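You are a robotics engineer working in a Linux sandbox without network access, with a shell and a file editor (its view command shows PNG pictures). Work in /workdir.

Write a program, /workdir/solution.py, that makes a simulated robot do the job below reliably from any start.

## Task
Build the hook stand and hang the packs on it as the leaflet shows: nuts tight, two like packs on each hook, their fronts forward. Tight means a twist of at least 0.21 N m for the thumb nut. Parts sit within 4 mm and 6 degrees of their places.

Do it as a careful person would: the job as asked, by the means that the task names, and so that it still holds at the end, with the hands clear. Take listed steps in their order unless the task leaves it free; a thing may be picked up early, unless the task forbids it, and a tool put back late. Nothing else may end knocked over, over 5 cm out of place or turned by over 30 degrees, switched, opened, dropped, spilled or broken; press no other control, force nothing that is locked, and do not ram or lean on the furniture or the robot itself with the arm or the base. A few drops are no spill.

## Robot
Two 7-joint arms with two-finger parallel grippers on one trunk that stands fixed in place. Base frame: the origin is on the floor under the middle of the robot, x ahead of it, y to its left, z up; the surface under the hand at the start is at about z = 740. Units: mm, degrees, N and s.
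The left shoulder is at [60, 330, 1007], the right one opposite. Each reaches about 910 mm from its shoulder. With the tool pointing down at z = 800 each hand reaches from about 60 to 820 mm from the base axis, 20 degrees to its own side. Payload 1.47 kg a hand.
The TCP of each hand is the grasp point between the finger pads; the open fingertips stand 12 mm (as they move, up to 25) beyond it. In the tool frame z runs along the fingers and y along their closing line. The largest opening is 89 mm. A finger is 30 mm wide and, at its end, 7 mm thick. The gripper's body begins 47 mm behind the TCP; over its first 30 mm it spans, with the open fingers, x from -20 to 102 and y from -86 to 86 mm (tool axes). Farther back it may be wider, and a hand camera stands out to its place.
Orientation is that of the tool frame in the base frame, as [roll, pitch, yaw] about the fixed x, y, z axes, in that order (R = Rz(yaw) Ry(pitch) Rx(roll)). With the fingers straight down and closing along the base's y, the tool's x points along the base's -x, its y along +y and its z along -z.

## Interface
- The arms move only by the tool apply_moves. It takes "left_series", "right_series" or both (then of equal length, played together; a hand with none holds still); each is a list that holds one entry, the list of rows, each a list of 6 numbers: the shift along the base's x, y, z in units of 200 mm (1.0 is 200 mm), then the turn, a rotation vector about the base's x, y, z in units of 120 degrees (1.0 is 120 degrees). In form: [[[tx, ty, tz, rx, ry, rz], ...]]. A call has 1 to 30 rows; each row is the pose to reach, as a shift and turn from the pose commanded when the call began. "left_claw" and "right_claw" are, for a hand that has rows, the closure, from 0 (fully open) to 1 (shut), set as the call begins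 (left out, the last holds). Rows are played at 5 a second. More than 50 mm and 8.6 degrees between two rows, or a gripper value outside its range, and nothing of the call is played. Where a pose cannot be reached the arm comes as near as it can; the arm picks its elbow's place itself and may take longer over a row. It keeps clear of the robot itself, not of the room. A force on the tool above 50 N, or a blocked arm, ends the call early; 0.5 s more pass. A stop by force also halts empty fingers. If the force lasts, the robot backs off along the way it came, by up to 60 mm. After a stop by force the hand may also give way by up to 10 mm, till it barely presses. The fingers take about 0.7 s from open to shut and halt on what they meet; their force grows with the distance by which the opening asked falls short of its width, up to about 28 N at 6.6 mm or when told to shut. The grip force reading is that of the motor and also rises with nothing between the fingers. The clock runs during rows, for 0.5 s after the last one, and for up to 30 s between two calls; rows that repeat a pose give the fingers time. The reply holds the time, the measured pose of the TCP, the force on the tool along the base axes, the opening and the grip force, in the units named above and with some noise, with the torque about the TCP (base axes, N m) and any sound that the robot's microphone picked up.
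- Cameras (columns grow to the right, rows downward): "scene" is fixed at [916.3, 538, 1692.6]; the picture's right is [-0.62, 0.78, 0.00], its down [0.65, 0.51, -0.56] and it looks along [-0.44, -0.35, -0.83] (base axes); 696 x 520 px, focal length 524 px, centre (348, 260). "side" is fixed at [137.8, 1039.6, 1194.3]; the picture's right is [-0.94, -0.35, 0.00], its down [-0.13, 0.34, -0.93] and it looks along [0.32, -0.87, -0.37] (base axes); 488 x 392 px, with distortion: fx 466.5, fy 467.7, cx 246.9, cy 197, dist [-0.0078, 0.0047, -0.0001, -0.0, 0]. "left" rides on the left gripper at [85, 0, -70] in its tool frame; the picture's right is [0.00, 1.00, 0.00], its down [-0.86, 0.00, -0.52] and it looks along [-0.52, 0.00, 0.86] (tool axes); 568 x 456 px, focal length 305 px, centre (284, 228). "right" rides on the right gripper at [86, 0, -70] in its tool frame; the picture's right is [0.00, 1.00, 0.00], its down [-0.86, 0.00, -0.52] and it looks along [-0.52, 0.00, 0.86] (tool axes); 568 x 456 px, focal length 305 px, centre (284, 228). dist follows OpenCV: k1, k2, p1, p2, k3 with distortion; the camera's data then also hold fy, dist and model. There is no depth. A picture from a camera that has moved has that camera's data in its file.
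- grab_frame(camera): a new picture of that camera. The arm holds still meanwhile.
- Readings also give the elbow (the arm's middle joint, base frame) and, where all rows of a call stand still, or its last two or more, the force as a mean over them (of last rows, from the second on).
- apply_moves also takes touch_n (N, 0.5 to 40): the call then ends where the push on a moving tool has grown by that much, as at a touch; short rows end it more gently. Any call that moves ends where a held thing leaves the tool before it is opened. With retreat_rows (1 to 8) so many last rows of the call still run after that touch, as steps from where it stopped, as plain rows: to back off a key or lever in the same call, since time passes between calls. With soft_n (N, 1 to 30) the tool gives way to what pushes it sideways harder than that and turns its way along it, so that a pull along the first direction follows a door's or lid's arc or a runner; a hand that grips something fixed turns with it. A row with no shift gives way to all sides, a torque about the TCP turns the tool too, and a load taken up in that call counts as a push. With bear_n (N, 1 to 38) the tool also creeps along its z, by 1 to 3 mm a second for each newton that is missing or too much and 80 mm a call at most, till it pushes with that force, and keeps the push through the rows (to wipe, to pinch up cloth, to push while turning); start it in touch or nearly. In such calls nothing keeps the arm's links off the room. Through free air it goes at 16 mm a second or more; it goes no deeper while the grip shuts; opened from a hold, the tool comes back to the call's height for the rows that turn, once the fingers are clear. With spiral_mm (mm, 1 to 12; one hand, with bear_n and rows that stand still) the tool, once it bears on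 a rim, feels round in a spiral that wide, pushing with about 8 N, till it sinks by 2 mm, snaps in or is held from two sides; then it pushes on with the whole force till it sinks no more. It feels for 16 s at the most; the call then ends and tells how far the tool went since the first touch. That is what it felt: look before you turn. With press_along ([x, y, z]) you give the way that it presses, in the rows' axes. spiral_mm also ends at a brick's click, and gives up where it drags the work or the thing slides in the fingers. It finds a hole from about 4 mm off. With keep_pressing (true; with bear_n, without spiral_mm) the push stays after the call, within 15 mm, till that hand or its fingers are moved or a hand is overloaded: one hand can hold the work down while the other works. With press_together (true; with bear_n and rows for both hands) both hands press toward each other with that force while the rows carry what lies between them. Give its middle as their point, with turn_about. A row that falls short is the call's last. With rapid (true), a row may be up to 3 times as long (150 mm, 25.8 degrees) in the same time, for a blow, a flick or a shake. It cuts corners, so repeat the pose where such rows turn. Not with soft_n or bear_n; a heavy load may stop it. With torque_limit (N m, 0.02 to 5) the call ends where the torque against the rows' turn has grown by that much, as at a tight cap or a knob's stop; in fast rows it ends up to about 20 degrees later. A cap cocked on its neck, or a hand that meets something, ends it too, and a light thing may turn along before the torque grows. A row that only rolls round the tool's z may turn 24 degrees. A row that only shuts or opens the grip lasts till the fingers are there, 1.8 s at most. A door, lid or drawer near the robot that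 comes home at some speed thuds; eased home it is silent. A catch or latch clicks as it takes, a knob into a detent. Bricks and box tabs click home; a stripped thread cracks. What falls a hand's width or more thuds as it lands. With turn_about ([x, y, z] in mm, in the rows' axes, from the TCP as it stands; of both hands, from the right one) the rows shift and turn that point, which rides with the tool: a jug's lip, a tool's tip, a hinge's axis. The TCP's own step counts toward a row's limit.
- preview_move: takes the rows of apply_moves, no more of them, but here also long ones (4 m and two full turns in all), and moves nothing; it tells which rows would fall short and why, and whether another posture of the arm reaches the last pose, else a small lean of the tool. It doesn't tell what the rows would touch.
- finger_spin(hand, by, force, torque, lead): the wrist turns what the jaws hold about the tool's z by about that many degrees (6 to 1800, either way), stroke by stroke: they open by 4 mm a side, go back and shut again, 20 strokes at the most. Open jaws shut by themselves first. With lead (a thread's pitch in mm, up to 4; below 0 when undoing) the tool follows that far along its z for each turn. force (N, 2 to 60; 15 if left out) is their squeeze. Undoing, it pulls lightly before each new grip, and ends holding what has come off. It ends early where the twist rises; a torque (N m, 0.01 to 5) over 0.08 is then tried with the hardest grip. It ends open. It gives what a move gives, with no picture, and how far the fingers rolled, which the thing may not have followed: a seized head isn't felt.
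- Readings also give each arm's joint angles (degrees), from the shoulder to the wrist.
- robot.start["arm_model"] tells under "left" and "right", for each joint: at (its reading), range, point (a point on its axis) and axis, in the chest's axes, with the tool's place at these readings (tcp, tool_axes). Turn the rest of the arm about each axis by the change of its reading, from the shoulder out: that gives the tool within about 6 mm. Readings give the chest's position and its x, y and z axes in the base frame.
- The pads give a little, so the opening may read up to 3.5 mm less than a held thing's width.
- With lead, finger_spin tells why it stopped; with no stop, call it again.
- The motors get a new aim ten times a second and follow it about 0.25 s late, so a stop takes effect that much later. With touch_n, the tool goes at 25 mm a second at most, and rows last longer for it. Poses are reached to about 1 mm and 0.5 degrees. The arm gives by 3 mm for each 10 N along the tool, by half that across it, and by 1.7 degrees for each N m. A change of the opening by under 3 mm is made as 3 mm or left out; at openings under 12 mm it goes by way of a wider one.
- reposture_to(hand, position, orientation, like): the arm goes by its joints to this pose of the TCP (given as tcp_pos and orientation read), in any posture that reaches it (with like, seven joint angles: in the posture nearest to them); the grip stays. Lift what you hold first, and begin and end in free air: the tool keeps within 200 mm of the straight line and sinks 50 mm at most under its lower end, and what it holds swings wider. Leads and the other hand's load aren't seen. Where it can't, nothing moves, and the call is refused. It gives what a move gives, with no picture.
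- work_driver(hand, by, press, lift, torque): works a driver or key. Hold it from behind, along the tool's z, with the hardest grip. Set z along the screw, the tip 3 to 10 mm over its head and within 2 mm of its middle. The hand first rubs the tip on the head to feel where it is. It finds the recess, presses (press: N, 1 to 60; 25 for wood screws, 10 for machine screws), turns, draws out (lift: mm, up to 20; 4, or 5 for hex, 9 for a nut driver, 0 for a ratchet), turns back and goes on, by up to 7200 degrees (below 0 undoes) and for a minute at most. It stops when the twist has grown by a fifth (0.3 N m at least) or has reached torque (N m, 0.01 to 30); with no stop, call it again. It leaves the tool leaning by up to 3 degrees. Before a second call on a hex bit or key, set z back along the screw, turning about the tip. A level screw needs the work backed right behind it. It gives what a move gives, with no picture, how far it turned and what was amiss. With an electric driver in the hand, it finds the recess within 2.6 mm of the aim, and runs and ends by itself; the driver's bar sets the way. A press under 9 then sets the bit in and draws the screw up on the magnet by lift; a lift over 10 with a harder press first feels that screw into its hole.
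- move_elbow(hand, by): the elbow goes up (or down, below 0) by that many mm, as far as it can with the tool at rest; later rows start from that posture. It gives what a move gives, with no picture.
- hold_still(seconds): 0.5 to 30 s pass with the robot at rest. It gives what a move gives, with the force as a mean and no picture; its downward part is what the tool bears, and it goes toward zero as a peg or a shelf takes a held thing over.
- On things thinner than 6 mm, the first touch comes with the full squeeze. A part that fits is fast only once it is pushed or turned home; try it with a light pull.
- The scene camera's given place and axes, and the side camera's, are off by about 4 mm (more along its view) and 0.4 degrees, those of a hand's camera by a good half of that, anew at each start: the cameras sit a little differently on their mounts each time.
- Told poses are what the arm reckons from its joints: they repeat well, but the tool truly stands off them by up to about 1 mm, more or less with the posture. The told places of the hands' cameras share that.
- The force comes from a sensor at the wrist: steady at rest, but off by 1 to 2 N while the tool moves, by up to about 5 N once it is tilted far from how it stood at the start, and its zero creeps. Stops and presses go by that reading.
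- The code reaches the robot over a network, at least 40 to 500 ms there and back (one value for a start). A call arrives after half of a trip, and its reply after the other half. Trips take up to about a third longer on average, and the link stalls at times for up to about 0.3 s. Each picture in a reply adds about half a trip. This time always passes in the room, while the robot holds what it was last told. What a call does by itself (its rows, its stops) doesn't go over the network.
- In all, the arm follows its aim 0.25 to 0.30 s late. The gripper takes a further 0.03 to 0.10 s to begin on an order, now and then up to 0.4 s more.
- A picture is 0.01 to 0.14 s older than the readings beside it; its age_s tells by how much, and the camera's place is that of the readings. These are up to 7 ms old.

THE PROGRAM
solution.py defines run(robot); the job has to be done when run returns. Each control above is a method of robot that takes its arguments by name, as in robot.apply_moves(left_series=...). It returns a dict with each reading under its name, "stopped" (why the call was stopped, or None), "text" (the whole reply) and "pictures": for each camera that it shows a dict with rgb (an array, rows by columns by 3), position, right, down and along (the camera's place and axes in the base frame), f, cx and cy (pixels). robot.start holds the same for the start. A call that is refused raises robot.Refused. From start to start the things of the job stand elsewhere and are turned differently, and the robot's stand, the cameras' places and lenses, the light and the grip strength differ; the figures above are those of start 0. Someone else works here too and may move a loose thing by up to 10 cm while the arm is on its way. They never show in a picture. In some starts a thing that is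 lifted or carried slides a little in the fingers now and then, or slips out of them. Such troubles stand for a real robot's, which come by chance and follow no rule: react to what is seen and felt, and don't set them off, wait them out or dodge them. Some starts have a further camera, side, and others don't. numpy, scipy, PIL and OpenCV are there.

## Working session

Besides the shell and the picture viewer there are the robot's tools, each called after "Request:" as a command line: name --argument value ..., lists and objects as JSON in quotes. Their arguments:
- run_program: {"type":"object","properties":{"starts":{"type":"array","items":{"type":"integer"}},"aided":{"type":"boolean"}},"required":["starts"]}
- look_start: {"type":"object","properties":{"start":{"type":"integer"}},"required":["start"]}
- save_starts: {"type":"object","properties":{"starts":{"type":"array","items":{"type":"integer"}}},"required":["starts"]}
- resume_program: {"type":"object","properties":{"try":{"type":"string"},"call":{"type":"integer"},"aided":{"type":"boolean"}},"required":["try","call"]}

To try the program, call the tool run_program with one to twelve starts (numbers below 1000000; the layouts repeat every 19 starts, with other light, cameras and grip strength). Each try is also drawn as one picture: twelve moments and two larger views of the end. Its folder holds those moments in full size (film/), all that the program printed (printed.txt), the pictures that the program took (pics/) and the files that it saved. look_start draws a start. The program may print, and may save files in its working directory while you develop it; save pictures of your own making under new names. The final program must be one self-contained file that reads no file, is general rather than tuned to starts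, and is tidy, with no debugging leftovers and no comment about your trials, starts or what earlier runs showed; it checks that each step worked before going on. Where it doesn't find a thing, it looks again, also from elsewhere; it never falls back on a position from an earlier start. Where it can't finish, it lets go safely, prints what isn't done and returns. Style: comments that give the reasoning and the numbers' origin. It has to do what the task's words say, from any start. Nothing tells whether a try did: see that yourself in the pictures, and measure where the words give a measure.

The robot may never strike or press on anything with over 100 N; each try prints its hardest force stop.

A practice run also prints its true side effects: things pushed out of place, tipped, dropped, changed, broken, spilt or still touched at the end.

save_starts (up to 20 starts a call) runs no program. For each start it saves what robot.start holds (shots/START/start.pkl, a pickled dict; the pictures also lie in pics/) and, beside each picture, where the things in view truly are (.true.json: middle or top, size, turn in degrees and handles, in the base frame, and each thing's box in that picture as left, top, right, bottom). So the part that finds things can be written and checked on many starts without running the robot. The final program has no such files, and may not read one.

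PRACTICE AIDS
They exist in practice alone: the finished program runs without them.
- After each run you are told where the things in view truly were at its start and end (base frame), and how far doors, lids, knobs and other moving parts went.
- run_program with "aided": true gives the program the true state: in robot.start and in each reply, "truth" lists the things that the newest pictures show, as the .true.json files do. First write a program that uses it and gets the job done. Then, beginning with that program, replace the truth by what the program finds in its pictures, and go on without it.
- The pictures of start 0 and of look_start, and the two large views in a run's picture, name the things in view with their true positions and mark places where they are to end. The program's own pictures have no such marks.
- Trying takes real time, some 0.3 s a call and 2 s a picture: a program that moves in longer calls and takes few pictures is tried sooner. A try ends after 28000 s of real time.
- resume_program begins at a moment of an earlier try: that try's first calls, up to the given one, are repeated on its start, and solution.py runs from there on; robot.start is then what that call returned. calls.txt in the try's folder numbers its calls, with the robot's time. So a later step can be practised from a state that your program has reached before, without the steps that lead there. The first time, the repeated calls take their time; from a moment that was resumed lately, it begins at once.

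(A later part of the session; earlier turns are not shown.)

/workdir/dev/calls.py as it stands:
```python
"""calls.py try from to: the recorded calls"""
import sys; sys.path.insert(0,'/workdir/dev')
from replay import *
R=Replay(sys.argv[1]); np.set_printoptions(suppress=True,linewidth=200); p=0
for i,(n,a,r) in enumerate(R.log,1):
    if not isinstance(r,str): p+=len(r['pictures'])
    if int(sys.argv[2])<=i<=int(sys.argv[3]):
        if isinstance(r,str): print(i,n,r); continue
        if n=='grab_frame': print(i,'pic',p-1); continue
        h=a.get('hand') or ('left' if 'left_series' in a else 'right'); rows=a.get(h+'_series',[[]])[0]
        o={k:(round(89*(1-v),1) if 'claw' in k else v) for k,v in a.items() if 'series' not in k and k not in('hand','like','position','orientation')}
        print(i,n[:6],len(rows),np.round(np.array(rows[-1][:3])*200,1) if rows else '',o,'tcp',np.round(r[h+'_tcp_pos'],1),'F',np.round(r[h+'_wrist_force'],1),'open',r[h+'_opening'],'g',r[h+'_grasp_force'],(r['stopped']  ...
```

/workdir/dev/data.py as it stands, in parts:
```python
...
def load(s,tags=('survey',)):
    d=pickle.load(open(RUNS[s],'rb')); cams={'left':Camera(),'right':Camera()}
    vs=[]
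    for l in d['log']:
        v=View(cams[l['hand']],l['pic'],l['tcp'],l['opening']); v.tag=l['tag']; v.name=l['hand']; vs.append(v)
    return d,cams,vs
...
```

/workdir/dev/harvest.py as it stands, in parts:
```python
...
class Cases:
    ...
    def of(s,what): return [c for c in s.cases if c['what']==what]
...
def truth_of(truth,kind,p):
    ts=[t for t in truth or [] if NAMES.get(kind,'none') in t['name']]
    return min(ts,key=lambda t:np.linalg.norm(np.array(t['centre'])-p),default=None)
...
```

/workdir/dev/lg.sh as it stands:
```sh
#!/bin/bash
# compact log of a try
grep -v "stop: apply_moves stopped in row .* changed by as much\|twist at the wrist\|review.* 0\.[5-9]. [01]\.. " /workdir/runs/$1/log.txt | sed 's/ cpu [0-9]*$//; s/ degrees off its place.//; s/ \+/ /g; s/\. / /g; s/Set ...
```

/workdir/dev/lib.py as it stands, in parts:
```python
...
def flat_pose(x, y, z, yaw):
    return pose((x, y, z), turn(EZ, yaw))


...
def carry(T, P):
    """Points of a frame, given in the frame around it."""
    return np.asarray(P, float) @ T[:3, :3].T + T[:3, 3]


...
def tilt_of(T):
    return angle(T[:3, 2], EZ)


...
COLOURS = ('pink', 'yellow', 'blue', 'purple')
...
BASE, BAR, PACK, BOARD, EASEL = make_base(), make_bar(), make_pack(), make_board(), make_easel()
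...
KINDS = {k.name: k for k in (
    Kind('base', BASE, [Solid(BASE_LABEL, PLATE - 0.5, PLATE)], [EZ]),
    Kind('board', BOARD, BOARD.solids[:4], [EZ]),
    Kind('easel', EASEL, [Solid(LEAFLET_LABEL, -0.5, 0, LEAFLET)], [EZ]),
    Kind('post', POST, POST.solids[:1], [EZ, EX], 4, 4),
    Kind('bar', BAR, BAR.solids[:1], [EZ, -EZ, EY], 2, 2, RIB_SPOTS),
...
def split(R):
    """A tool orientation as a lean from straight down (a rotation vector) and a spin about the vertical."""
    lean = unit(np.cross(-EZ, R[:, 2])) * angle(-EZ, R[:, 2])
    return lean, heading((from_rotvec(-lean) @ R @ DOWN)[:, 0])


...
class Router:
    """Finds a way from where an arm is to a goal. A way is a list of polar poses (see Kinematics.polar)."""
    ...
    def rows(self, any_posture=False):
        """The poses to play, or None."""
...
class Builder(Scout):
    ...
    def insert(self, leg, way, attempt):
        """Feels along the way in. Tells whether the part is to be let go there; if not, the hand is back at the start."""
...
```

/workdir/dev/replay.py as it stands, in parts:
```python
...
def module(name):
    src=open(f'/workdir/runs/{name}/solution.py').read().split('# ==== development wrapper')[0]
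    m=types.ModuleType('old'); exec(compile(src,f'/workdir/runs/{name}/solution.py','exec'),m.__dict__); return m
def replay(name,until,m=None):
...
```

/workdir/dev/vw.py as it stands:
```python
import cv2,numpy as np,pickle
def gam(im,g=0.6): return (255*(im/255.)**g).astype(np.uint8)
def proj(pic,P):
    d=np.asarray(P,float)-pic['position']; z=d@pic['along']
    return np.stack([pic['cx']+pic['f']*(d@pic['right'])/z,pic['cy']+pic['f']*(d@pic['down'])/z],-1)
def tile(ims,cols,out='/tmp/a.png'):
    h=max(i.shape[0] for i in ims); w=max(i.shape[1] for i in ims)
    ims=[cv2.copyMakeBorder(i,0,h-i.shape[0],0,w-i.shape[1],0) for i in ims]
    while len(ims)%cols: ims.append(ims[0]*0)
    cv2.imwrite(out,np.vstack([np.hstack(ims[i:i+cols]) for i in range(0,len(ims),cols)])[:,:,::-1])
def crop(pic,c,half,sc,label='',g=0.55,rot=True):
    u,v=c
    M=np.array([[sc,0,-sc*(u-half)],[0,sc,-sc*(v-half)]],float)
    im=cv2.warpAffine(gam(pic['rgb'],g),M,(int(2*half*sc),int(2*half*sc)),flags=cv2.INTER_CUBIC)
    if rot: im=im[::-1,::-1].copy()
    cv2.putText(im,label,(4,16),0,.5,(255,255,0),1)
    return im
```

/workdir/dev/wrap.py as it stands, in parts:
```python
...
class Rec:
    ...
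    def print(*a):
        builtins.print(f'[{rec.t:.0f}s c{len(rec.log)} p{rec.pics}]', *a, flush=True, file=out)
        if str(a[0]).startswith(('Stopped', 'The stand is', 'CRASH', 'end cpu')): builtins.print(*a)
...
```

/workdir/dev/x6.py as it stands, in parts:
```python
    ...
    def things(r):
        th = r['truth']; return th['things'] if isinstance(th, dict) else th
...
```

```bash
cd /workdir; (timeout 560 python3 dev/harvest.py 018_start55 018_start11 > /tmp/h1.txt 2>&1 & timeout 560 python3 dev/harvest.py 018_start22 018_start26 > /tmp/h2.txt 2>&1; wait); cat /tmp/h1.txt /tmp/h2.txt | tail; cat dev/replay.py
```

```text
018_start55 212 533 534
018_start11 256 677 678
018_start22 243 655 657
018_start26 236 629 630
"""replay a recorded try offline: B,R=replay('012_start3',call) stops before that call and returns the Builder; own=True uses the try's own code"""
import os; os.environ['OMP_NUM_THREADS']=os.environ['OPENBLAS_NUM_THREADS']='1'
import sys,pickle,glob,types,json; sys.path.insert(0,'/workdir/dev')
import numpy as np, cv2
from vw import gam,tile
class Halt(BaseException): pass
class Refused(Exception): pass
class Replay:
    Refused=Refused
    def __init__(s,name,until=10**9):
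        s.dir=f'/workdir/runs/{name}'; d=pickle.load(open(s.dir+'/rec.pkl','rb')); s.start,s.log=d['start'],d['log']; s.i=0; s.until=until; s.p=0; s.warned=False
        s.files=sorted((f for f in glob.glob(s.dir+'/pics/*.png') if not os.path.basename(f).startswith('000')),key=lambda f:int(os.path.basename(f).split('_')[0]))
    def __getattr__(s,name):
        def f(**k):
            if s.i>=min(s.until,len(s.log)): raise Halt
            n,a,r=s.log[s.i]; s.i+=1
            if n!=name: print('diverged at',s.i,n,name); raise Halt
            if isinstance(r,str): raise Refused(r)
            r=dict(r); r['pictures']={c:dict(p) for c,p in r['pictures'].items()}
            for c,p in r['pictures'].items(): p['rgb']=cv2.imread(s.files[s.p])[...,::-1].copy(); s.p+=1
            return r
        return f
def module(name):
    src=open(f'/workdir/runs/{name}/solution.py').read().split('# ==== development wrapper')[0]
    m=types.ModuleType('old'); exec(compile(src,f'/workdir/runs/{name}/solution.py','exec'),m.__dict__); return m
def replay(name,until,m=None):
    m=m or module(name); R=Replay(name,until); B=m.Builder(R); B.views=[]
    look=m.Arm.look
    def keep(self): v=look(self); B.views.append(v); return v
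    m.Arm.look=keep
    try: B.prepare(); B.build()
    except Halt: pass
    except m.Trouble as t: print('Trouble',t)
    m.Arm.look=look
    return B,m
def views(name,L,mounts=None):
    """all the try's pictures as Views of the library L, with the tool readings of the moment"""
    R=Replay(name); cams={n:L.Camera() for n in ('left','right')}; last=R.start; vs=[]; p=0
    for i,(n,a,r) in enumerate(R.log):
        if isinstance(r,str): continue
        if 'left_tcp_pos' in r: last=r
        for c,pic in r['pictures'].items():
            pic=dict(pic,rgb=cv2.imread(R.files[p])[...,::-1].copy()); p+=1
            v=L.View(cams[c],pic,np.array(last[c+'_tcp_pos']),last[c+'_opening']); v.name,v.call,v.truth=c,i+1,r.get('truth'); vs.append(v)
    return vs,cams,R
```

```bash
cd /workdir; for s in 4 40 54 25 29 32; do echo == $s; bash dev/lg.sh 018_start$s | grep -v "sits [012]\.[0-9] mm and [0-3]\.\|in hand\|cost [0-7]\.[0-9] tilts [0-8] [0-8] "; done
```

```text
== 4
[223s c89 p36] left post [705 281 748.] -> right post cost 10.9 tilts 30 30 G [ 0 6 121.]
[917s c261 p84] left hook [450 40 740.] -> hook 3 cost 8.0 tilts 15 15 G [-4 0 37.]
[935s c267 p85] stop: apply_moves stopped in row 7 (left hand): the held thing left the tool; the commanded pose is now the 
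[935s c267 p85] ! the hook slipped out of the fingers.
[935s c267 p85] The hook is not where it was.
[991s c291 p96] right hook [492 31 750.] -> hook 3 cost 22.6 tilts 38 53 G [23 0 39.]
[1031s c308 p100] left hook [718 -27 740.] -> spot cost 36.9 tilts 52 53 G [23 0 39.]
[1127s c339 p107] stop: apply_moves stopped in row 17 (right hand): the held thing left the tool; the commanded pose is now th
[1127s c339 p107] ! the hook slipped out of the fingers.
[1127s c339 p107] The hook is not where it was.
[1148s c349 p112] right hook [ 490 -154 771.] -> spot cost 8.7 tilts 2 0 G [ 0 10 -11.]
[1212s c365 p116] right hook [452 -21 772.] -> spot cost 25.3 tilts 60 30 G [ 0 -24 -3.]
[1269s c382 p120] right hook [459 -5 751.] -> spot cost 22.4 tilts 30 60 G [ 0 -21 35.]
[1457s c452 p140] examine yellow pack: moved 3.9 mm 1 deg, up [ 0 -0 1.]
[1683s c542 p165] stop: apply_moves stopped in row 11 (right hand): the held thing left the tool; the commanded pose is now th
[1683s c542 p165] ! the yellow pack slipped out of the fingers.
[1683s c542 p165] The yellow pack is not where it was.
[1706s c552 p170] right yellow pack [ 541 -275 766.] -> spot cost 23.1 tilts 30 60 G [29 0 81.]
[1739s c559 p171] stop: reposture_to stopped (right hand): the held thing left the tool; the commanded pose is now the measured
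[1746s c560 p171] ! the yellow pack slipped out of the fingers.
[1746s c560 p171] The yellow pack is not where it was.
[1770s c570 p176] right yellow pack [ 548 -335 766.] -> spot cost 24.3 tilts 30 60 G [29 0 81.]
[1824s c588 p181] examine yellow pack: moved 18.2 mm 0 deg, up [ 0 -0 1.]
[1924s c634 p194] The front blue pack sits 4.4 mm and 1.9
[1939s c643 p198] The front blue pack sits 5.2 mm and 1.7
[1939s c643 p198] examine blue pack: moved 4.2 mm 2 deg, up [0.03 0.02 1 ]
[1967s c656 p201] The front blue pack sits 3.2 mm and 2.0
[1990s c667 p205] The front blue pack sits 3.1 mm and 1.6
[2016s c679 p208] The front blue pack sits 3.3 mm and 1.5
[2016s c679 p208] examine blue pack: moved 3.4 mm 1 deg, up [-0 0.01 1 ]
[2085s c711 p220] The front yellow pack sits 1.5 mm and 13.8
[2104s c720 p224] The front yellow pack sits 2.5 mm and 14.0
[2104s c720 p224] examine yellow pack: moved 1.6 mm 14 deg, up [-0.08 0.03 1 ]
[2114s c725 p226] The front pink pack sits 5.9 mm and 6.2
[2129s c733 p230] The front pink pack sits 5.6 mm and 5.7
[2129s c733 p230] examine pink pack: moved 6.0 mm 5 deg, up [-0.04 0.02 1 ]
[2129s c733 p230] right pink pack [593 61 791.] -> front pink pack cost 8.5 tilts 3 0 G [ 0 -9 82.]
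[2158s c747 p233] right yellow pack [598 -2 791.] -> spot cost 20.5 tilts 5 0 G [ 0 6 82.]
[2272s c791 p247] The front blue pack sits 3.0 mm and 10.0
[2288s c800 p251] The front blue pack sits 2.4 mm and 10.3
[2288s c800 p251] examine blue pack: moved 0.6 mm 9 deg, up [-0.02 0.02 1 ]
[2316s c813 p254] The front blue pack sits 3.4 mm and 1.2
[2316s c813 p254] examine blue pack: moved 3.4 mm 1 deg, up [0.01 0.02 1 ]
[2340s c823 p258] The stand is built and all packs hang on it.
[2340s c823 p258] end
== 40
[225s c89 p36] left post [605 230 748.] -> right post cost 7.3 tilts 23 23 G [ 0 -5 122.]
[873s c233 p77] ! the fingers did not get hold of the hook.
[890s c239 p79] The hook is not where it was.
[890s c239 p79] ! the hook has to be sought.
[966s c268 p91] stop: apply_moves stopped in row 4 (left hand): the held thing left the tool; the commanded pose is now the 
[966s c268 p91] ! the hook slipped out of the fingers.
[966s c268 p91] The hook is not where it was.
[1080s c311 p104] left hook [513 216 748.] -> hook 4 cost 10.3 tilts 15 15 G [-4 0 37.]
[1273s c377 p122] The back yellow pack sits 2.4 mm and 179.8
[1392s c426 p139] stop: apply_moves stopped in row 9 (right hand): the held thing left the tool; the commanded pose is now the
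[1392s c426 p139] ! the purple pack slipped out of the fingers.
[1392s c426 p139] The purple pack is not where it was.
[1433s c440 p146] right purple pack [ 474 -360 740.] -> back purple pack cost 14.1 tilts 0 0 G [ 0 -9 82.]
[1572s c488 p159] stop: apply_moves stopped in row 10 (right hand): the held thing left the tool; the commanded pose is now th
[1572s c488 p159] ! the yellow pack slipped out of the fingers.
[1572s c488 p159] The yellow pack is not where it was.
[1621s c498 p164] right yellow pack [ 470 -180 758.] -> spot cost 24.0 tilts 43 52 G [ 0 21 66.]
[1848s c575 p186] The stand is built and all packs hang on it.
[1848s c575 p186] end
== 54
[229s c87 p36] left post [605 401 748.] -> right post cost 5.9 tilts 15 15 G [ 0 -3 123.]
[845s c227 p75] stop: apply_moves stopped in row 9 (left hand): the held thing left the tool; the commanded pose is now the 
[845s c227 p75] ! the hook slipped out of the fingers.
[845s c227 p75] The hook is not where it was.
[965s c280 p93] examine hook: moved 4.7 mm 1 deg, up [ 0 -0 1.]
[1008s c297 p97] left hook [570 187 751.] -> spot cost 18.2 tilts 21 60 G [25 0 35.]
[1537s c497 p155] The front blue pack sits 3.1 mm and 0.8
[1557s c506 p159] The front blue pack sits 3.4 mm and 0.7
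[1639s c538 p168] The front purple pack sits 3.0 mm and 1.3
[1656s c546 p172] The front purple pack sits 3.2 mm and 1.2
[1656s c546 p172] examine purple pack: moved 3.6 mm 1 deg, up [0.01 0.02 1 ]
[1682s c558 p175] The front purple pack sits 3.2 mm and 1.0
[1700s c566 p179] The front purple pack sits 3.4 mm and 1.0
[1700s c566 p179] examine purple pack: moved 3.4 mm 1 deg, up [-0 0.02 1 ]
[1713s c571 p180] ! the fingers did not get hold of the purple pack.
[1720s c575 p182] The front purple pack sits 3.4 mm and 1.0
[1737s c583 p186] The front purple pack sits 3.4 mm and 0.9
[1737s c583 p186] right purple pack [ 550 -120 792.] -> front purple pack cost 12.6 tilts 23 22 G [ 0 -12 81.]
[1767s c595 p189] The front purple pack sits 3.5 mm and 1.5
[1767s c595 p189] examine purple pack: moved 3.1 mm 2 deg, up [0.01 0.01 1 ]
[1788s c607 p195] The front blue pack sits 4.2 mm and 7.5
[1807s c616 p199] The front blue pack sits 3.7 mm and 7.5
[1807s c616 p199] examine blue pack: moved 0.8 mm 7 deg, up [-0.07 0.03 1 ]
[1815s c620 p201] The front yellow pack sits 3.0 mm and 6.5
[1835s c630 p205] The front yellow pack sits 3.8 mm and 7.5
[1835s c630 p205] examine yellow pack: moved 3.1 mm 8 deg, up [-0.02 0.02 1 ]
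[1835s c630 p205] right yellow pack [539 13 792.] -> front yellow pack cost 9.3 tilts 2 0 G [ 0 -9 82.]
[1864s c642 p208] The front yellow pack sits 3.0 mm and 0.9
[1881s c651 p212] The front yellow pack sits 3.4 mm and 1.3
[1881s c651 p212] right yellow pack [543 13 792.] -> front yellow pack cost 9.1 tilts 1 0 G [ 0 -5 82.]
[1912s c664 p215] The front yellow pack sits 3.3 mm and 1.3
[1912s c664 p215] examine yellow pack: moved 3.4 mm 1 deg, up [0.02 0.01 1 ]
[1912s c664 p215] right blue pack [545 -50 792.] -> front blue pack cost 8.5 tilts 4 0 G [ 0 -5 82.]
[1918s c666 p216] ! the blue pack or a neighbour has moved.
[1926s c670 p218] The front blue pack sits 1.3 mm and 6.8
[1952s c679 p222] The front blue pack sits 3.2 mm and 7.1
[1952s c679 p222] examine blue pack: moved 1.1 mm 9 deg, up [0.08 0.01 1 ]
[1952s c679 p222] right blue pack [545 -58 792.] -> front blue pack cost 11.9 tilts 5 0 G [ 0 -5 82.]
[2012s c705 p231] The front yellow pack sits 2.6 mm and 6.3
[2030s c713 p235] The front yellow pack sits 2.8 mm and 6.3
[2030s c713 p235] examine yellow pack: moved 1.1 mm 6 deg, up [-0.02 0.02 1 ]
[2030s c713 p235] right yellow pack [541 13 792.] -> front yellow pack cost 9.2 tilts 1 0 G [ 0 -5 82.]
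[2058s c725 p238] The front yellow pack sits 3.0 mm and 1.4
[2082s c735 p242] The stand is built and all packs hang on it.
[2082s c735 p242] end
== 25
[748s c208 p69] ! the right arm finds no way.
[1213s c400 p127] The front pink pack sits 3.9 mm and 1.8
[1230s c408 p131] The front pink pack sits 4.1 mm and 1.8
[1230s c408 p131] examine pink pack: moved 3.6 mm 2 deg, up [0.03 0.02 1 ]
[1249s c420 p134] examine pink pack: moved 3.0 mm 1 deg, up [0.01 0.01 1 ]
[1276s c431 p137] refused reposture_to it found no way there; nothing moved
[1276s c431 p137] ! the right arm finds no way.
[1298s c440 p139] right yellow pack [ 479 -590 739.] -> front yellow pack cost 8.3 tilts 22 23 G [ 0 -12 81.]
[1319s c447 p140] refused reposture_to it found no way there; nothing moved
[1319s c447 p140] ! the right arm finds no way.
[1379s c471 p146] The front yellow pack sits 3.0 mm and 0.9
[1400s c480 p150] The front yellow pack sits 3.3 mm and 1.1
[1441s c497 p155] right blue pack [ 518 -284 740.] -> front blue pack cost 8.2 tilts 8 8 G [ 0 -3 82.]
[1528s c532 p165] The front purple pack sits 3.6 mm and 0.9
[1550s c541 p169] The front purple pack sits 3.8 mm and 1.0
[1550s c541 p169] examine purple pack: moved 3.0 mm 1 deg, up [0.01 0.01 1 ]
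[1574s c553 p172] The front purple pack sits 3.7 mm and 0.9
[1596s c562 p176] The front purple pack sits 3.6 mm and 0.9
[1596s c562 p176] examine purple pack: moved 3.4 mm 1 deg, up [0.01 0.01 1 ]
[1608s c567 p177] ! the fingers did not get hold of the purple pack.
[1615s c571 p179] The front purple pack sits 3.9 mm and 1.4
[1640s c582 p183] The front purple pack sits 3.8 mm and 1.4
[1640s c582 p183] right purple pack [ 446 -174 791.] -> front purple pack cost 12.1 tilts 1 0 G [ 0 -5 82.]
[1694s c605 p190] The stand is built and all packs hang on it.
[1694s c605 p190] end
== 29
[221s c88 p36] left post [605 230 748.] -> right post cost 7.0 tilts 23 22 G [ 0 -5 122.]
[309s c131 p49] ! the nut or a neighbour has moved.
[945s c279 p93] right hook [611 -90 740.] -> spot cost 9.7 tilts 15 15 G [ 0 -3 38.]
[1328s c434 p139] right yellow pack [ 628 -263 740.] -> front yellow pack cost 15.9 tilts 38 38 G [ 0 -20 78.]
[1471s c490 p155] The front purple pack sits 3.6 mm and 1.3
[1494s c500 p159] The front purple pack sits 4.1 mm and 1.3
[1541s c522 p166] The stand is built and all packs hang on it.
[1541s c522 p166] end
== 32
[245s c88 p36] left post [655 401 748.] -> right post cost 11.3 tilts 30 30 G [ 0 6 121.]
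[554s c154 p54] left nut [528 206 754.] -> spot cost 27.2 tilts 38 53 G [17 0 25.]
[594s c170 p58] examine nut: moved 7.2 mm 1 deg, up [-0 0 1.]
[943s c253 p83] left hook [641 274 748.] -> hook 3 cost 10.8 tilts 15 15 G [-6 0 43.]
[988s c270 p87] left hook [426 444 750.] -> spot cost 23.3 tilts 38 53 G [23 0 39.]
[1223s c344 p109] left yellow pack [709 62 740.] -> spot cost 21.8 tilts 45 45 G [31 0 47.]
[1267s c351 p110] stop: apply_moves stopped in row 5 (left hand): the held thing left the tool; the commanded pose is now the 
[1267s c351 p110] ! the yellow pack slipped out of the fingers.
[1267s c351 p110] The yellow pack is not where it was.
[1648s c488 p151] right yellow pack [446 82 766.] -> spot cost 18.1 tilts 45 45 G [-11 0 56.]
[1779s c538 p165] The front blue pack sits 3.2 mm and 1.3
[1800s c547 p169] The front blue pack sits 3.7 mm and 1.3
[1800s c547 p169] examine blue pack: moved 3.1 mm 1 deg, up [0.01 0.02 1 ]
[1828s c559 p172] The front blue pack sits 4.3 mm and 0.9
[1848s c568 p176] The front blue pack sits 4.4 mm and 0.8
[1848s c568 p176] examine blue pack: moved 4.1 mm 1 deg, up [0.01 0.01 1 ]
[1875s c580 p179] The front blue pack sits 3.4 mm and 1.0
[1875s c580 p179] examine blue pack: moved 3.5 mm 1 deg, up [0.01 0.01 1 ]
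[1949s c609 p189] The stand is built and all packs hang on it.
[1949s c609 p189] end
```

```bash
cd /workdir; cat > /tmp/hk.py <<'EOF'
import sys; sys.path.insert(0,'/workdir/dev')
from harvest import *
import lib as L
from lib import *
np.set_printoptions(suppress=True,linewidth=200)
for name in sys.argv[1:]:
    C=Cases(name,L); print(name)
    for c in C.of('judge'):
        if 'pack' not in c['slot'] and 'hook' not in c['slot']: continue
        tr=C.meta[c['views'][-1]][3]; b=truth_of(tr,'base',np.zeros(3))
        if b is None: continue
        B=flat_pose(*b['centre'][:2],740,b['yaw']); R=B[:3,:3].T
        nxt=C.cases[[id(x) for x in C.cases].index(id(c))+2]['world'] if C.cases[-3]['call']>c['call'] else c['world']
        def err(kind,T):
            p=carry(T,KINDS[kind].shape.middle); t=truth_of(tr,kind,p)
            return '-' if t is None else f"{(R@(p-t['centre'])).round(1)} {tilt_of(T):.0f}/{t['tilt']}"
        bar=[w for w in nxt if w[0]=='bar'][0][2]
        if 'hook' in c['slot']: print('  ',c['slot'],err('hook',c['T']),'bar',err('bar',bar))
        else:
            j=COLOURS.index(c['slot'].split()[1]); h=[w for w in nxt if w[3]==f'hook {j+1}'][0][2]
            print('  ',c['slot'][:12],err('pack',c['T']),'vs want',(R@(carry(c['T'],PACK.middle)-carry(c['want'],PACK.middle))).round(1),'hook',err('hook',h))
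EOF
python3 /tmp/hk.py 018_start55 018_start26
```

```text
018_start55
   hook 1 [ 1.1  0.1 -0.7] 1/0 bar [ 0.4 -0.5 -0.3] 0/0
   hook 2 [ 0.4  1.  -0.6] 0/0 bar [ 0.5 -0.2 -0.1] 1/0
   hook 3 [ 0.9  0.6 -0.3] 0/0 bar [ 0.4 -0.2  0.2] 1/0
   hook 4 [ 0.5  1.2 -0.3] 0/0 bar [ 0.6 -0.1  0.3] 1/0
   hook 1 [ 0.2  1.3 -0.4] 1/0 bar [ 0.1 -0.2 -0.4] 1/0
   back pink pa [ 1.4 -0.5  0.5] 0/1 vs want [-0.4  0.8  0.4] hook [0.5 0.6 1.3] 1/3
   back yellow  [ 0.5 -0.3 -0.4] 1/1 vs want [-0.4  0.3 -0.9] hook [0.8 1.  1.5] 0/3
   back blue pa [ 0.7  0.1 -0.1] 0/1 vs want [-0.5  1.7 -0.6] hook [1.3 1.  1.6] 0/3
   hook 4 [-0.3  0.5 -0.8] 1/0 bar [-0.2 -0.8 -0.2] 1/0
   back purple  [-0.3 -0.1 -0.4] 2/2 vs want [-1.   1.7 -0.4] hook [-0.5 -0.4  1.2] 1/3
   hook 1 [-0.4 -0.   0.7] 2/3 bar [-0.1 -1.  -0.3] 1/0
   front pink p [ 0.5 -0.8  0.1] 1/2 vs want [-1.   1.6 -1.1] hook [0.  0.3 0.8] 2/3
   hook 2 [-0.3  0.8  0.2] 2/3 bar [-0.2 -0.7 -0.3] 1/0
   front yellow [-0.5  0.4 -0.4] 2/2 vs want [-0.9  1.1 -0.9] hook [-0.3  0.6  0.2] 2/3
   hook 3 [ 0.5  0.4 -0.3] 2/3 bar [-0.1 -1.  -0.4] 1/0
   front blue p [ 0.2 -1.  -0.9] 1/1 vs want [-0.7  0.9 -1.1] hook [ 0.8  0.2 -0. ] 2/3
   front purple [-0.3 -0.7  0. ] 1/1 vs want [-1.2  0.5 -2.9] hook [-0.1  0.3  1.5] 1/3
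   front purple [-0.4 -0.4 -0.7] 1/1 vs want [-1.3  1.3 -3.4] hook [-0.1 -0.3  1.3] 1/3
   front purple [ 0.8 -1.3 -0.4] 2/2 vs want [-1.2  0.7 -3.1] hook [-0.  -0.6  1.3] 1/3
   front purple [ 0.3 -0.9 -0.4] 3/2 vs want [-1.5  1.2 -3.3] hook [-0.1 -0.6  1.4] 1/3
   front purple [-0.1 -0.1 -0.7] 2/2 vs want [-1.1  0.8 -3.4] hook [-0.1 -0.6  1.4] 1/3
018_start26
   hook 1 [-0.6  1.7 -0.6] 0/0 bar [ 0.2 -0.2  0.1] 1/0
   hook 2 [ 0.2  1.6 -0.5] 0/0 bar [0.3 0.1 0.5] 1/0
   hook 3 [ 0.   1.4 -0.7] 1/0 bar [ 0.7  0.2 -0.2] 0/0
   hook 4 [ 0.   0.9 -0.5] 0/0 bar [ 0.6 -0.1 -0.1] 0/0
   back pink pa [-0.5  1.3 -0.3] 1/1 vs want [0.1 1.4 0.1] hook [-0.9  1.3  0.7] 0/3
   back yellow  [0.2 1.1 0.4] 1/1 vs want [ 0.4  2.5 -0.6] hook [-0.1  1.   2.1] 0/3
   hook 3 [-0.2  1.8 -0.6] 0/0 bar [0.2 0.1 0.1] 0/0
   back blue pa [-0.5  0.6  0.2] 1/1 vs want [-0.1  1.9 -0.5] hook [-0.2  1.7  1.9] 0/3
   hook 4 [-0.2  1.5  0.1] 0/0 bar [0.3 1.1 1. ] 0/0
   back purple  [-0.1  1.   1.6] 1/1 vs want [-0.1  2.3  0.4] hook [-0.3  2.2  2.3] 0/3
   front pink p [-0.2  0.3  1. ] 1/1 vs want [ 0.2  1.5 -0.8] hook [-0.3  1.1  0.7] 0/3
   front yellow [-0.6  0.9  1.5] 1/1 vs want [ 0.3 -0.1 -1.7] hook [-0.1  1.3  1.8] 0/3
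   front blue p [ 0.2  0.2 -0.6] 1/1 vs want [ 0.3  1.4 -3.3] hook [-0.4  0.8  1.4] 0/3
   front blue p [ 0.4  0.4 -0. ] 1/1 vs want [ 0.5  1.6 -2.9] hook [-0.3  0.7  1.6] 0/3
   front blue p [0.1 0.4 0.6] 2/2 vs want [ 0.2  0.8 -2.9] hook [-0.3  0.6  1.2] 0/4
   front blue p [0.1 0.5 0.8] 2/2 vs want [ 0.2  1.1 -2.9] hook [-0.3  0.4  1.5] 0/4
   front blue p [0.2 0.9 0.5] 2/2 vs want [ 0.8  0.9 -3.6] hook [-0.8  0.9  1.8] 0/4
   front purple [0.1 0.4 1.2] 1/1 vs want [ 0.4  2.9 -2. ] hook [-0.8 -0.   2. ] 0/4
   front purple [0.2 0.4 0.1] 1/1 vs want [ 0.4  2.8 -2.6] hook [-0.5  0.1  1.6] 0/4
   front purple [0.3 0.9 1.1] 1/1 vs want [ 0.   0.8 -2.4] hook [-0.3  0.6  1.4] 0/4
   front yellow [0.2 0.4 1.9] 3/4 vs want [-0.5 -0.3 -2.1] hook [0.5 1.  1.6] 0/4
   front pink p [0.  0.8 6.7] 3/3 vs want [ 0.1 -3.   3.9] hook [0.8 2.1 0.7] 0/4
   front pink p [0.2 0.9 6.4] 3/3 vs want [ 0.4 -1.8  2.8] hook [0.6 1.  1.5] 0/4
   front pink p [0.1 0.7 1.5] 1/2 vs want [-0.   1.5 -1.8] hook [0.6 1.  1.5] 0/4
```

```bash
cd /workdir; grep -n "" runs/018_start25/log.txt | sed -n '14,24p' | cut -c1-200; python3 dev/calls.py 018_start25 203 212 | cut -c1-250;  grep -n -B3 -A3 "refused" runs/018_start25/log.txt | cut -c1-200; python3 dev/calls.py 018_start25 424 434 | cut -c1-250;  python3 dev/calls.py 018_start25 442 450 | cut -c1-250; python3 dev/calls.py 018_start4 554 560 | cut -c1-250
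```

```text
14:[679s c172 p58]    stop: finger_spin the twist at the wrist rose to the torque asked for
15:[687s c178 p60] The right nut sits 1.1 mm and 0.6 degrees off its place.
16:[695s c182 p62] The crossbar sits 0.8 mm and 0.3 degrees off its place.
17:[705s c186 p64] right hook [421. 200. 757.] -> hook 1 cost 2.6 tilts 2 0 G [ 0.  0. 37.] cpu 141
18:[738s c202 p68] The hook 1 sits 1.2 mm and 0.5 degrees off its place.
19:[748s c208 p69] Setback: the right arm finds no way.
20:[787s c225 p77] The crossbar sits 0.8 mm and 1.7 degrees off its place.
21:[787s c225 p77] left hook [656. 157. 740.] -> hook 2 cost 4.7 tilts 8 8 G [-2.  0. 37.] cpu 154
22:[821s c241 p81] The hook 2 sits 0.9 mm and 0.6 degrees off its place.
23:[821s c241 p81] left hook [311. 297. 748.] -> hook 3 cost 5.0 tilts 7 8 G [-2.  0. 37.] cpu 157
24:[863s c259 p85] The hook 3 sits 0.6 mm and 0.9 degrees off its place.
203 apply_ 9 [-258.8  171.5  -93.2] {} tcp [245.5 192.6 890.9] F [ 0.1  0.3 -0.2] open 88.8 g 0.0  
204 pic 68
205 apply_ 10 [-48.   53.  -21.2] {} tcp [222.9 220.7 880.2] F [0.4 0.3 0. ] open 88.8 g 0.0  
206 apply_ 6 [-25.2  25.  -10.2] {} tcp [222.5 220.3 879.7] F [ 0.3 -0.1  0. ] open 88.8 g 0.0  
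207 apply_ 13 [ -35.1 -118.7  240.3] {} tcp [222.5 220.4 879.7] F [ 0.4 -0.1 -0.1] open 88.8 g 0.1  
208 apply_ 6 [-24.8  25.3  -9.7] {} tcp [222.5 220.4 879.7] F [ 0.3  0.  -0.1] open 88.8 g 0.2  
209 apply_ 28 [  77.5 -780.4  200.3] {} tcp [ 299.7 -560.  1080.6] F [ 0.2  0.3 -0.2] open 88.8 g 0.1  
210 apply_ 17 [ 319.9 -417.1 -188.5] {} tcp [619.2 142.2 891.1] F [ 0.2 -0.5  0. ] open 88.8 g 0.1  
211 pic 69
212 apply_ 10 [ 22.  -67.9 -21.3] {} tcp [641.7  75.4 869.5] F [ 0.4 -0.8 -0.1] open 88.8 g 0.1  
47-[1249s c420 p134] The front pink pack sits 2.3 mm and 0.8 degrees off its place.
48-[1249s c420 p134]    examine pink pack: moved 3.0 mm 1 deg, up [0.01 0.01 1.  ]
49-[1259s c424 p136] right yellow pack [ 380. -430.  740.] -> front yellow pack cost 1.6 tilts 0 0 G [ 0. -5. 82.] cpu 212
50:[1276s c431 p137]    refused reposture_to it found no way there; nothing moved
51-[1276s c431 p137] Setback: the right arm finds no way.
52-[1290s c434 p137]    stop: apply_moves stopped in row 12 (right hand): the force on the tool changed by as much as was asked; the
53-[1298s c440 p139] right yellow pack [ 479. -590.  739.] -> front yellow pack cost 8.3 tilts 22 23 G [  0. -12.  81.] cpu 220
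54:[1319s c447 p140]    refused reposture_to it found no way there; nothing moved
55-[1319s c447 p140] Setback: the right arm finds no way.
56-[1329s c449 p140]    stop: apply_moves stopped in row 13 (right hand): the force on the tool changed by as much as was asked; the
57-[1337s c455 p142] right yellow pack [ 481. -591.  740.] -> front yellow pack cost 4.6 tilts 0 0 G [ 0. -5. 82.] cpu 227
424 pic 135
425 apply_ 2 [ -3.  -17.   -5.6] {'right_claw': 67.8} tcp [ 379.1 -434.6  876.1] F [ 0.3  0.5 -0.4] open 67.7 g 0.1  
426 pic 136
427 apply_ 14 [ -0.1   0.1 -55.1] {'touch_n': 5} tcp [ 379.  -434.4  821.4] F [ 0.2  0.5 -0.2] open 67.7 g 0.0  
428 apply_ 2 [0. 0. 0.] {'right_claw': 43.8} tcp [ 379.2 -434.4  821.9] F [0.1 0.1 0. ] open 50.9 g 26.5  
429 apply_ 7 [ 0.  0. 42.] {'touch_n': 8} tcp [ 379.6 -434.7  863. ] F [ 0.1  0.3 -0.5] open 50.9 g 26.4  
430 apply_ 19 [108.6 -35.6 256.7] {} tcp [ 487.5 -470.2 1119.4] F [ 0.2  0.4 -0.4] open 50.9 g 26.8  
431 reposture_to refused it found no way there; nothing moved
432 apply_ 30 [  -7.6  -97.7 -192.5] {} tcp [ 480.  -568.   927.8] F [ 0.3  0.6 -0.5] open 50.9 g 27.1  
433 apply_ 9 [ -4.3 -19.9 -75.1] {} tcp [ 475.7 -587.7  852.4] F [ 0.1  0.4 -0.7] open 50.9 g 26.6  
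434 apply_ 18 [  0.   0. -50.] {'touch_n': 4} tcp [ 475.3 -587.4  821.7] F [ 0.2  0.3 -0.1] open 50.9 g 26.4 stopped in row 12 (right hand): the force on the tool change 
442 pic 139
443 apply_ 13 [ 18.2 -10.7 -50.9] {'touch_n': 5} tcp [ 469.2 -584.1  819.6] F [ 0.6  0.  -0.2] open 67.7 g 0.1  
444 apply_ 2 [0. 0. 0.] {'right_claw': 43.8} tcp [ 469.2 -584.   820. ] F [ 0.4 -0.1  0.2] open 50.9 g 26.4  
445 apply_ 7 [ 0.  0. 42.] {'touch_n': 8} tcp [ 469.3 -583.8  861.2] F [ 0.2 -0.1 -0.7] open 50.9 g 26.7  
446 apply_ 20 [-27.2  16.9 258.5] {} tcp [ 442.6 -567.6 1119.7] F [ 0.3  0.1 -0.5] open 50.9 g 26.7  
447 reposture_to refused it found no way there; nothing moved
448 apply_ 18 [  31.5  -12.6 -268.9] {} tcp [ 473.8 -579.2  850.3] F [ 0.3 -0.1 -0.6] open 50.9 g 26.4  
449 apply_ 18 [  0.    0.  -49.3] {'touch_n': 4} tcp [ 474.5 -580.   819.8] F [ 0.4  0.1 -0.1] open 50.9 g 26.5 stopped in row 13 (right hand): the force on the tool change 
450 apply_ 2 [0. 0. 0.] {'right_claw': 64.9} tcp [ 473.7 -579.7  819.8] F [ 0.6  0.  -0.3] open 64.8 g 0.2  
554 pic 170
555 apply_ 14 [-24.4  13.1 -47.7] {'touch_n': 5} tcp [ 611.9 -312.8  794.9] F [ 0.5 -0.4  0.4] open 38.4 g 0.0  
556 apply_ 2 [0. 0. 0.] {'right_claw': 13.8} tcp [ 612.  -312.8  795. ] F [ 0.6 -0.5  0.2] open 21.6 g 27.2  
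557 apply_ 7 [ 0.  0. 42.] {'touch_n': 8} tcp [ 612.2 -313.   837. ] F [ 0.6 -0.5 -0.2] open 21.6 g 27.2  
558 apply_ 23 [-102.5   -3.1  283.3] {} tcp [ 509.8 -316.1 1120.2] F [0.1 0.8 0.4] open 21.6 g 27.3  
559 repost 0  {} tcp [ 509.9 -315.5 1120.2] F [0.  0.6 0.5] open 13.7 g 0.0 stopped (right hand): the held thing left the tool; the comm 
560 apply_ 30 [  61.   -94.4 -269.9] {} tcp [ 570.6 -410.3  850.4] F [-0.1  2.   1.4] open 13.7 g 0.1  
```

```bash
cd /workdir; cat > dev/t_noway.py <<'EOF'
"""replays a try and pickles the routing problems that had no answer"""
import sys; sys.path.insert(0,'/workdir/dev')
from replay import *
name=sys.argv[1]; m=module(name); m.print=lambda *a:None; m.PATIENCE=5; rows=m.Router.rows; out=[]
def keep(s,**k):
    r=rows(s,**k)
    if r is None:
        a=s.arm; W=s.world
        out.append(dict(name=name,arm=a.name,aim=a.aim,q=a.q,goal=s.goal,opening=s.opening,table=W.table.V[:4,:2],things=[(t.kind.name,t.colour,t.T,bool(t.slot)) for t in W.things],load=a.load and (W.things.index(a.load.thing),a.load.G,a.load.width)))
        print('no way',a.aim[:3,3].round(),s.goal[:3,3].round(),a.q.round(),s.a.round(),s.b.round(),[np.round(e[1:],1) for e in s.ends],flush=True)
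    return r
m.Router.rows=keep
replay(name,int(sys.argv[2]),m)
pickle.dump(out,open(f'/workdir/dev/noway_{name}.pkl','wb'))
EOF
(python3 dev/t_noway.py 018_start25 448 > /tmp/n1.txt 2>&1 & python3 dev/t_noway.py 018_start4 560 > /tmp/n2.txt 2>&1; wait); cat /tmp/n1.txt /tmp/n2.txt; cat dev/t_route.py; grep -c "reposture" runs/018_*/calls.txt
```

```text
no way [ 484. -163.  935.] [ 422. -228.  956.] [-50.  32.  91. 116. -46.  80. 138.] [455.  21. 935. 101. -15.   3.] [377.  16. 956. 156.   8. -18.] [array([14.9, 69.4]), array([15., 90.])]
no way [ 379. -435.  863.] [406. -39. 887.] [ 131.   19. -148.  152.   14.   45. -112.] [ 336.  -18.  863. -101.   -0.   -0.] [452.  40. 887.  43.   0.  -0.] [array([ 15. , -69.1]), array([12.1, 19.2])]
no way [ 487. -470. 1120.] [406. -39. 887.] [ 126.    6. -146.   97.    3.   88. -103.] [ 450.  -18. 1120. -101.   -0.    0.] [452.  40. 887.  43.   0.  -0.] [array([ 15. , 187.4]), array([12.1, 19.2])]
no way [ 470. -584.  861.] [399. -39. 885.] [ 104.   -2. -136.  144.   -2.   12.   -1.] [482. -32. 861.  -1.   0. -22.] [447.  41. 885.  43. -15. -16.] [array([15. , -4.7]), array([12.1, 19.2])]
no way [ 442. -567. 1120.] [399. -39. 885.] [ 109.    6. -143.   97.    4.   88.   -4.] [ 4.50e+02 -3.20e+01  1.12e+03 -1.00e+00  0.00e+00  0.00e+00] [447.  41. 885.  43. -15. -16.] [array([ 15. , 186.2]), array([12.1, 19.2])]
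no way [393.  13. 811.] [479. -45. 891.] [ -1.  53.  62. 152.  37. -78. -42.] [460. -44. 811. -14.  12. -51.] [563. -42. 891.  -2.   0.   0.] [array([ 15. , -57.8]), array([15. , 29.3])]
no way [441. -35. 814.] [440.  82. 805.] [  6.  12.  37. 140.  71.   3.  90.] [482.  38. 814. 158.  11. -28.] [560.  47. 805. -13.  13. -59.] [array([ 15. , -68.1]), array([ 15. , -34.9])]
no way [ 612. -313.  837.] [ 571. -410.  850.] [ 146.  -62. -124.   67.  -28.   96.   45.] [553.   2. 837.  30.  15.  26.] [517.  -9. 850.  -9.   9. -59.] [array([ 15. , -68.4]), array([ 15., -15.])]
"""recorded routes, planned again"""
import os; os.environ['OMP_NUM_THREADS']=os.environ['OPENBLAS_NUM_THREADS']='1'
import sys,pickle,time; sys.path.insert(0,'/workdir/dev')
from lib import *
np.set_printoptions(suppress=True,linewidth=200,precision=0)
def setup(c):
    class S: start=c['start']
    arm=Arm(S,c['arm']); arm.aim=arm.T=c['aim']; arm.q=c['q']
    W=World([Thing(KINDS[n],col,T) for n,col,T,s in c['world']],None if c['table'] is None else Solid(c['table'],-1e4,1e4))
    for t,w in zip(W.things,c['world']): t.slot=w[3]
    if c['load']: arm.load=Load(W.things[c['load'][0]],*c['load'][1:])
    return W,arm
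if __name__=='__main__':
  ex=Router.explore; used=[]
  def explore(s): used.append(1); return ex(s)
  Router.explore=explore; tot=0
  for c in pickle.load(open('/workdir/dev/routes.pkl','rb')):
    W,arm=setup(c); t0=time.time(); used.clear(); rows=Router(W,arm,c['goal'],c['opening']).rows(); dt=time.time()-t0; tot+=dt
    if used or not rows or c['load'] or not c['ok']:
        h='' if not(rows and c['load']) else ' '.join(f'{lowest(arm.load.thing.shape,T@inv(arm.load.G))-TABLE:.0f}' for T in rows[::3])
        print(c['name'][4:],c['call'],arm.load and str(arm.load.thing),'' if c['ok'] else 'FAILED BEFORE','RRT'*len(used),rows and len(rows),f'{dt:.1f}s',h,flush=True)
  print(tot)
runs/018_start11/calls.txt:4
runs/018_start15/calls.txt:2
runs/018_start22/calls.txt:4
runs/018_start25/calls.txt:4
runs/018_start26/calls.txt:4
runs/018_start29/calls.txt:3
runs/018_start32/calls.txt:2
runs/018_start4/calls.txt:6
runs/018_start40/calls.txt:3
runs/018_start54/calls.txt:3
runs/018_start55/calls.txt:2
runs/018_start56/calls.txt:2
```

```bash
cd /workdir; grep -l preview runs/*/calls.txt runs/*/solution.py dev/*.py 2>/dev/null | head; grep -h -i -m6 "preview" runs/*/printed.txt | cut -c1-600 | head -12; cat > /tmp/q.py <<'EOF'
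import pickle,glob,numpy as np
np.set_printoptions(suppress=True,linewidth=200,precision=0)
for f in sorted(glob.glob('/workdir/runs/018_*')):
    d=pickle.load(open(f+'/rec.pkl','rb')); out=[]
    for n in ('left','right'):
        q=np.array([r[n+'_joint angles'] for _,k,r in d['log'][4:] if not isinstance(r,str) and n+'_joint angles' in r])
        out.append(f"{n} q1 {q[:,0].min():.0f}..{q[:,0].max():.0f} q3 {q[:,2].min():.0f}..{q[:,2].max():.0f} q5 {q[:,4].min():.0f}..{q[:,4].max():.0f}")
    short=[i+1 for i,(n,k,r) in enumerate(d['log']) if not isinstance(r,str) and ('short' in r['text'] or 'cannot' in r['text'] or 'reach' in r['text'].replace('reached',''))]
    print(f[-7:],*out,short,[i+1 for i,(n,k,r) in enumerate(d['log']) if n=='reposture_to'][2:])
print(np.array(d['start']['arm_model']['left']['range']).T)
d=pickle.load(open('/workdir/runs/018_start25/rec.pkl','rb'))
for i in (205,207): print(d['log'][i-1][2]['text'][:700],'\n')
EOF
python3 /tmp/q.py
```

```text
runs/004_start0/calls.txt
runs/011_start0/calls.txt
runs/004_start0/solution.py
runs/011_start0/solution.py
dev/x4.py
start11 left q1 -37..82 q3 -70..30 q5 -18..47 right q1 -147..59 q3 -39..154 q5 -57..44 [] [487, 583]
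start15 left q1 -62..44 q3 -43..61 q5 -50..30 right q1 -141..33 q3 -2..149 q5 -85..35 [] []
start22 left q1 -37..74 q3 -36..48 q5 -29..31 right q1 -45..130 q3 -90..75 q5 -61..69 [] [319, 555]
start25 left q1 -74..41 q3 -34..68 q5 -52..20 right q1 -142..175 q3 -152..134 q5 -80..51 [205, 206, 207, 208] [378, 431, 447, 577]
start26 left q1 -37..52 q3 -33..41 q5 -43..27 right q1 -158..48 q3 -23..152 q5 -143..48 [] [457, 564]
start29 left q1 -37..59 q3 -36..54 q5 -48..29 right q1 -159..79 q3 -69..146 q5 -48..102 [] [496]
start32 left q1 -156..44 q3 -33..138 q5 -59..70 right q1 -144..26 q3 -2..152 q5 -44..137 [] []
_start4 left q1 -62..137 q3 -110..79 q5 -56..57 right q1 -141..166 q3 -130..133 q5 -83..157 [] [324, 390, 559, 664]
start40 left q1 -37..59 q3 -65..52 q5 -44..39 right q1 -114..77 q3 -60..115 q5 -79..52 [] [381]
start54 left q1 -37..99 q3 -57..34 q5 -38..51 right q1 -152..83 q3 -61..152 q5 -53..72 [] [626]
start55 left q1 -58..45 q3 -33..68 q5 -35..26 right q1 -55..39 q3 -18..64 q5 -42..26 [] []
start56 left q1 -37..52 q3 -33..42 q5 -19..28 right q1 -142..53 q3 -15..137 q5 -46..65 [] []
[[-175. -116. -175.   -3. -175.  -95. -175.]
 [ 175.  118.  175.  181.  175.  178.  175.]]
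t: 744.8
left_tcp_pos: [300.0, 560.1, 1079.2]
left_orientation: [-179.9, -0.1, -79.9]
left_wrist_force: [0.5, -0.2, -0.7]
left_wrist_torque: [0.04, 0.1, -0.01]
left_opening: 88.8
left_grasp_force: 0.0
left_joint angles: [-32.4, -28.8, -8.6, 125.1, -4.1, 83.4, -119.5]
left_elbow: [-24.8, 285.0, 1289.2]
right_tcp_pos: [222.9, 220.7, 880.2]
right_orientation: [-174.3, 8.7, -170.4]
right_wrist_force: [0.4, 0.3, 0.0]
right_wrist_torque: [-0.03, 0.1, -0.01]
right_opening: 88.8
right_grasp_force: 0.0
right_joint angles: [29.5, 45.7, 65.1, 93.2, -52.0, 76.7, -82.9]
right_elbow: [232.1, -177.8, 1196.0]
right hand out of reach, approached as far as the arm can: row 5 (row 5: the arm would meet the oth 

t: 746.7
left_tcp_pos: [300.0, 560.0, 1079.2]
left_orientation: [-179.9, -0.1, -79.9]
left_wrist_force: [0.5, -0.3, -0.7]
left_wrist_torque: [0.06, 0.09, -0.01]
left_opening: 88.8
left_grasp_force: 0.1
left_joint angles: [-32.4, -28.8, -8.6, 125.1, -4.0, 83.4, -119.5]
left_elbow: [-24.8, 285.0, 1289.2]
right_tcp_pos: [222.5, 220.4, 879.7]
right_orientation: [-174.3, 8.6, -170.3]
right_wrist_force: [0.4, -0.1, -0.1]
right_wrist_torque: [0.02, 0.08, 0.0]
right_opening: 88.8
right_grasp_force: 0.1
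right_joint angles: [29.4, 45.7, 65.1, 93.4, -52.0, 76.6, -82.9]
right_elbow: [233.0, -178.0, 1195.8]
right hand out of reach, approached as far as the arm can: row 1 (row 1: the arm would meet the ot 
```

```bash
cd /workdir; grep -n preview runs/011_start0/calls.txt | head -3 | cut -c1-300; grep -n -A3 preview runs/011_start0/solution.py | head -30; cut -c1-500 runs/011_start0/printed.txt | head -40; cut -c1-420 runs/004_start0/printed.txt | head -12
```

```text
20:20 33.4 s preview_move
21:21 33.6 s preview_move
22:22 33.7 s preview_move
1016:        r=robot.preview_move(left_series=[L.rows(P)])
1017-        print(np.round(p).astype(int),tl,q.round().astype(int),sum(x is None for x in Q),r['text'][:150].replace('\n',' '))
arrive [-0.2  0.2  0. ][ 0.1  -0.02  0.2 ]
 again [ 0.   0.3 -0.4][-0.   0.   0.2]
 trim [ 0.   0.3 -0.3][-0.   0.   0.2] [ 0.  -0.3  0.4]
 trim [0.  0.3 0.5][-0.   0.   0.1] [ 0.  -0.6  0.7]
 trim [ 0.7 -0.5 -0.4][-0.   0.   0.1] [ 0.  -0.9  0.2]
 down [ 0.1 -0.6 -0.6][ 0.1  -0.02  0.1 ]
 down [ 0.2 -0.9 -0.4][ 0.1  -0.02  0.1 ]
 down [-0.4 -0.3 -0.4][-0.   0.   0.2]
arrive [ 0.3  0.9 -0.7][ 0.  -0.2  0.2]
 again [ 0.1  0.7 -0.7][ 0.  -0.2  0.3]
 trim [ 0.1 -0.5  0.5][ 0.  -0.2  0.3] [-0.1 -0.7  0.7]
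 trim [-0.1  0.3  0.4][ 0.  -0.2  0.3] [-0.2 -0.2  0.2]
 trim [-0.2  0.1 -0.9][ 0.  -0.2  0.3] [-0.1 -0.5 -0.2]
 down [ 0.  -0.2 -0.8][ 0.  -0.2  0.3]
 down [ 0.3 -0.3 -0.5][ 0.  -0.2  0.3]
 down [-0.4  0.  -0.4][ 0.  -0.2  0.3]
[336 556 811] 45 [-56  21   0 122  27  76 -99] 0 every row is in reach
[496 217 774] 60 [  34   20   -1  144 -109   53 -135] 0 every row is in reach
[372 -27 868] 15 [ 43   7   0 127  21  45 -50] 0 every row is in reach
[635 475 847] 45 [  1  45  -1  78 -41  81 -70] 0 every row is in reach
[557 390 789] 45 [  -3   17   -2  135 -123   23 -131] 0 every row is in reach
[722 -87 874] 45 [ 34  47  -4  84 -29   6 -51] 0 every row is in reach
[637 362 879] 60 [ 17  41  -1  86 -55  85 -40] 0 every row is in reach
[504 251 773] 45 [ 26  19  -1 136 -76  45 154] 0 every row is in reach
[781 311 802] 60 [ 17  58  -2  71 -72  61 157] 0 every row is in reach
[ 503 -160  852] 15 [44 58  0 48 11 85 -1] 0 every row is in reach
[509 487 852] 45 [-22   2   0 143 105  22  -8] 0 every row is in reach
[405 399 861] 15 [ -10   -2    0  136   -2   61 -142] 0 every row is in reach
[503 315 829] 0 [  2   7   0 133   0  39  33] 0 every row is in reach
[469 131 818] 45 [ 41  11  -1 138 -75  44 -37] 0 every row is in reach
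[420  17 811] 45 [ 34  49   0  74  12 100  59] 0 every row is in reach
[725 395 848] 60 [  12   51   -1   77  -64   73 -166] 0 every row is in reach
[ 550 -184  833] 45 [ 50  40  -5  95 -76  15  14] 0 every row is in reach
[363  84 800] 60 [ 41  49   0  82  -3 109 165] 0 every row is in reach
[635  74 820] 15 [19 47  0 73 14 69 15] 0 every row is in reach
[613 435 852] 15 [-10  37   0  83  -2  75 -59] 0 every row is in reach
[266 130 818] 60 [ 82  -9   0 171 -84  60 147] 1 every row is in reach
[587  80 873] 15 [27 39  0 75 -4 80 66] 0 every row is in reach
[689 262 807] 15 [  9  36  -1  97 -18  38 124] 0 every row is in reach
[270 -91 858] 0 [ 63   9   0 126   0  46  89] 0 every row is in reach
t: 9.5
left_tcp_pos: [419.6, 200.0, 999.8]
left_orientation: [-179.9, -0.2, -179.9]
left_wrist_force: [-0.2, 0.4, -0.2]
left_wrist_torque: [-0.06, -0.02, 0.0]
left_opening: 88.9
left_grasp_force: 0.1
left_joint angles: [20.2, -17.8, -0.4, 129.6, 0.0, 68.4, -160.0]
left_elbow: [22.8, 343.9, 1301.9]
right_tcp_pos: [399.8, -400.4, 1049.9]
right_orientation: [-180.0, 0.1, 179.9]
right_wrist_force: [0.0, 0.0, 0.0]
```

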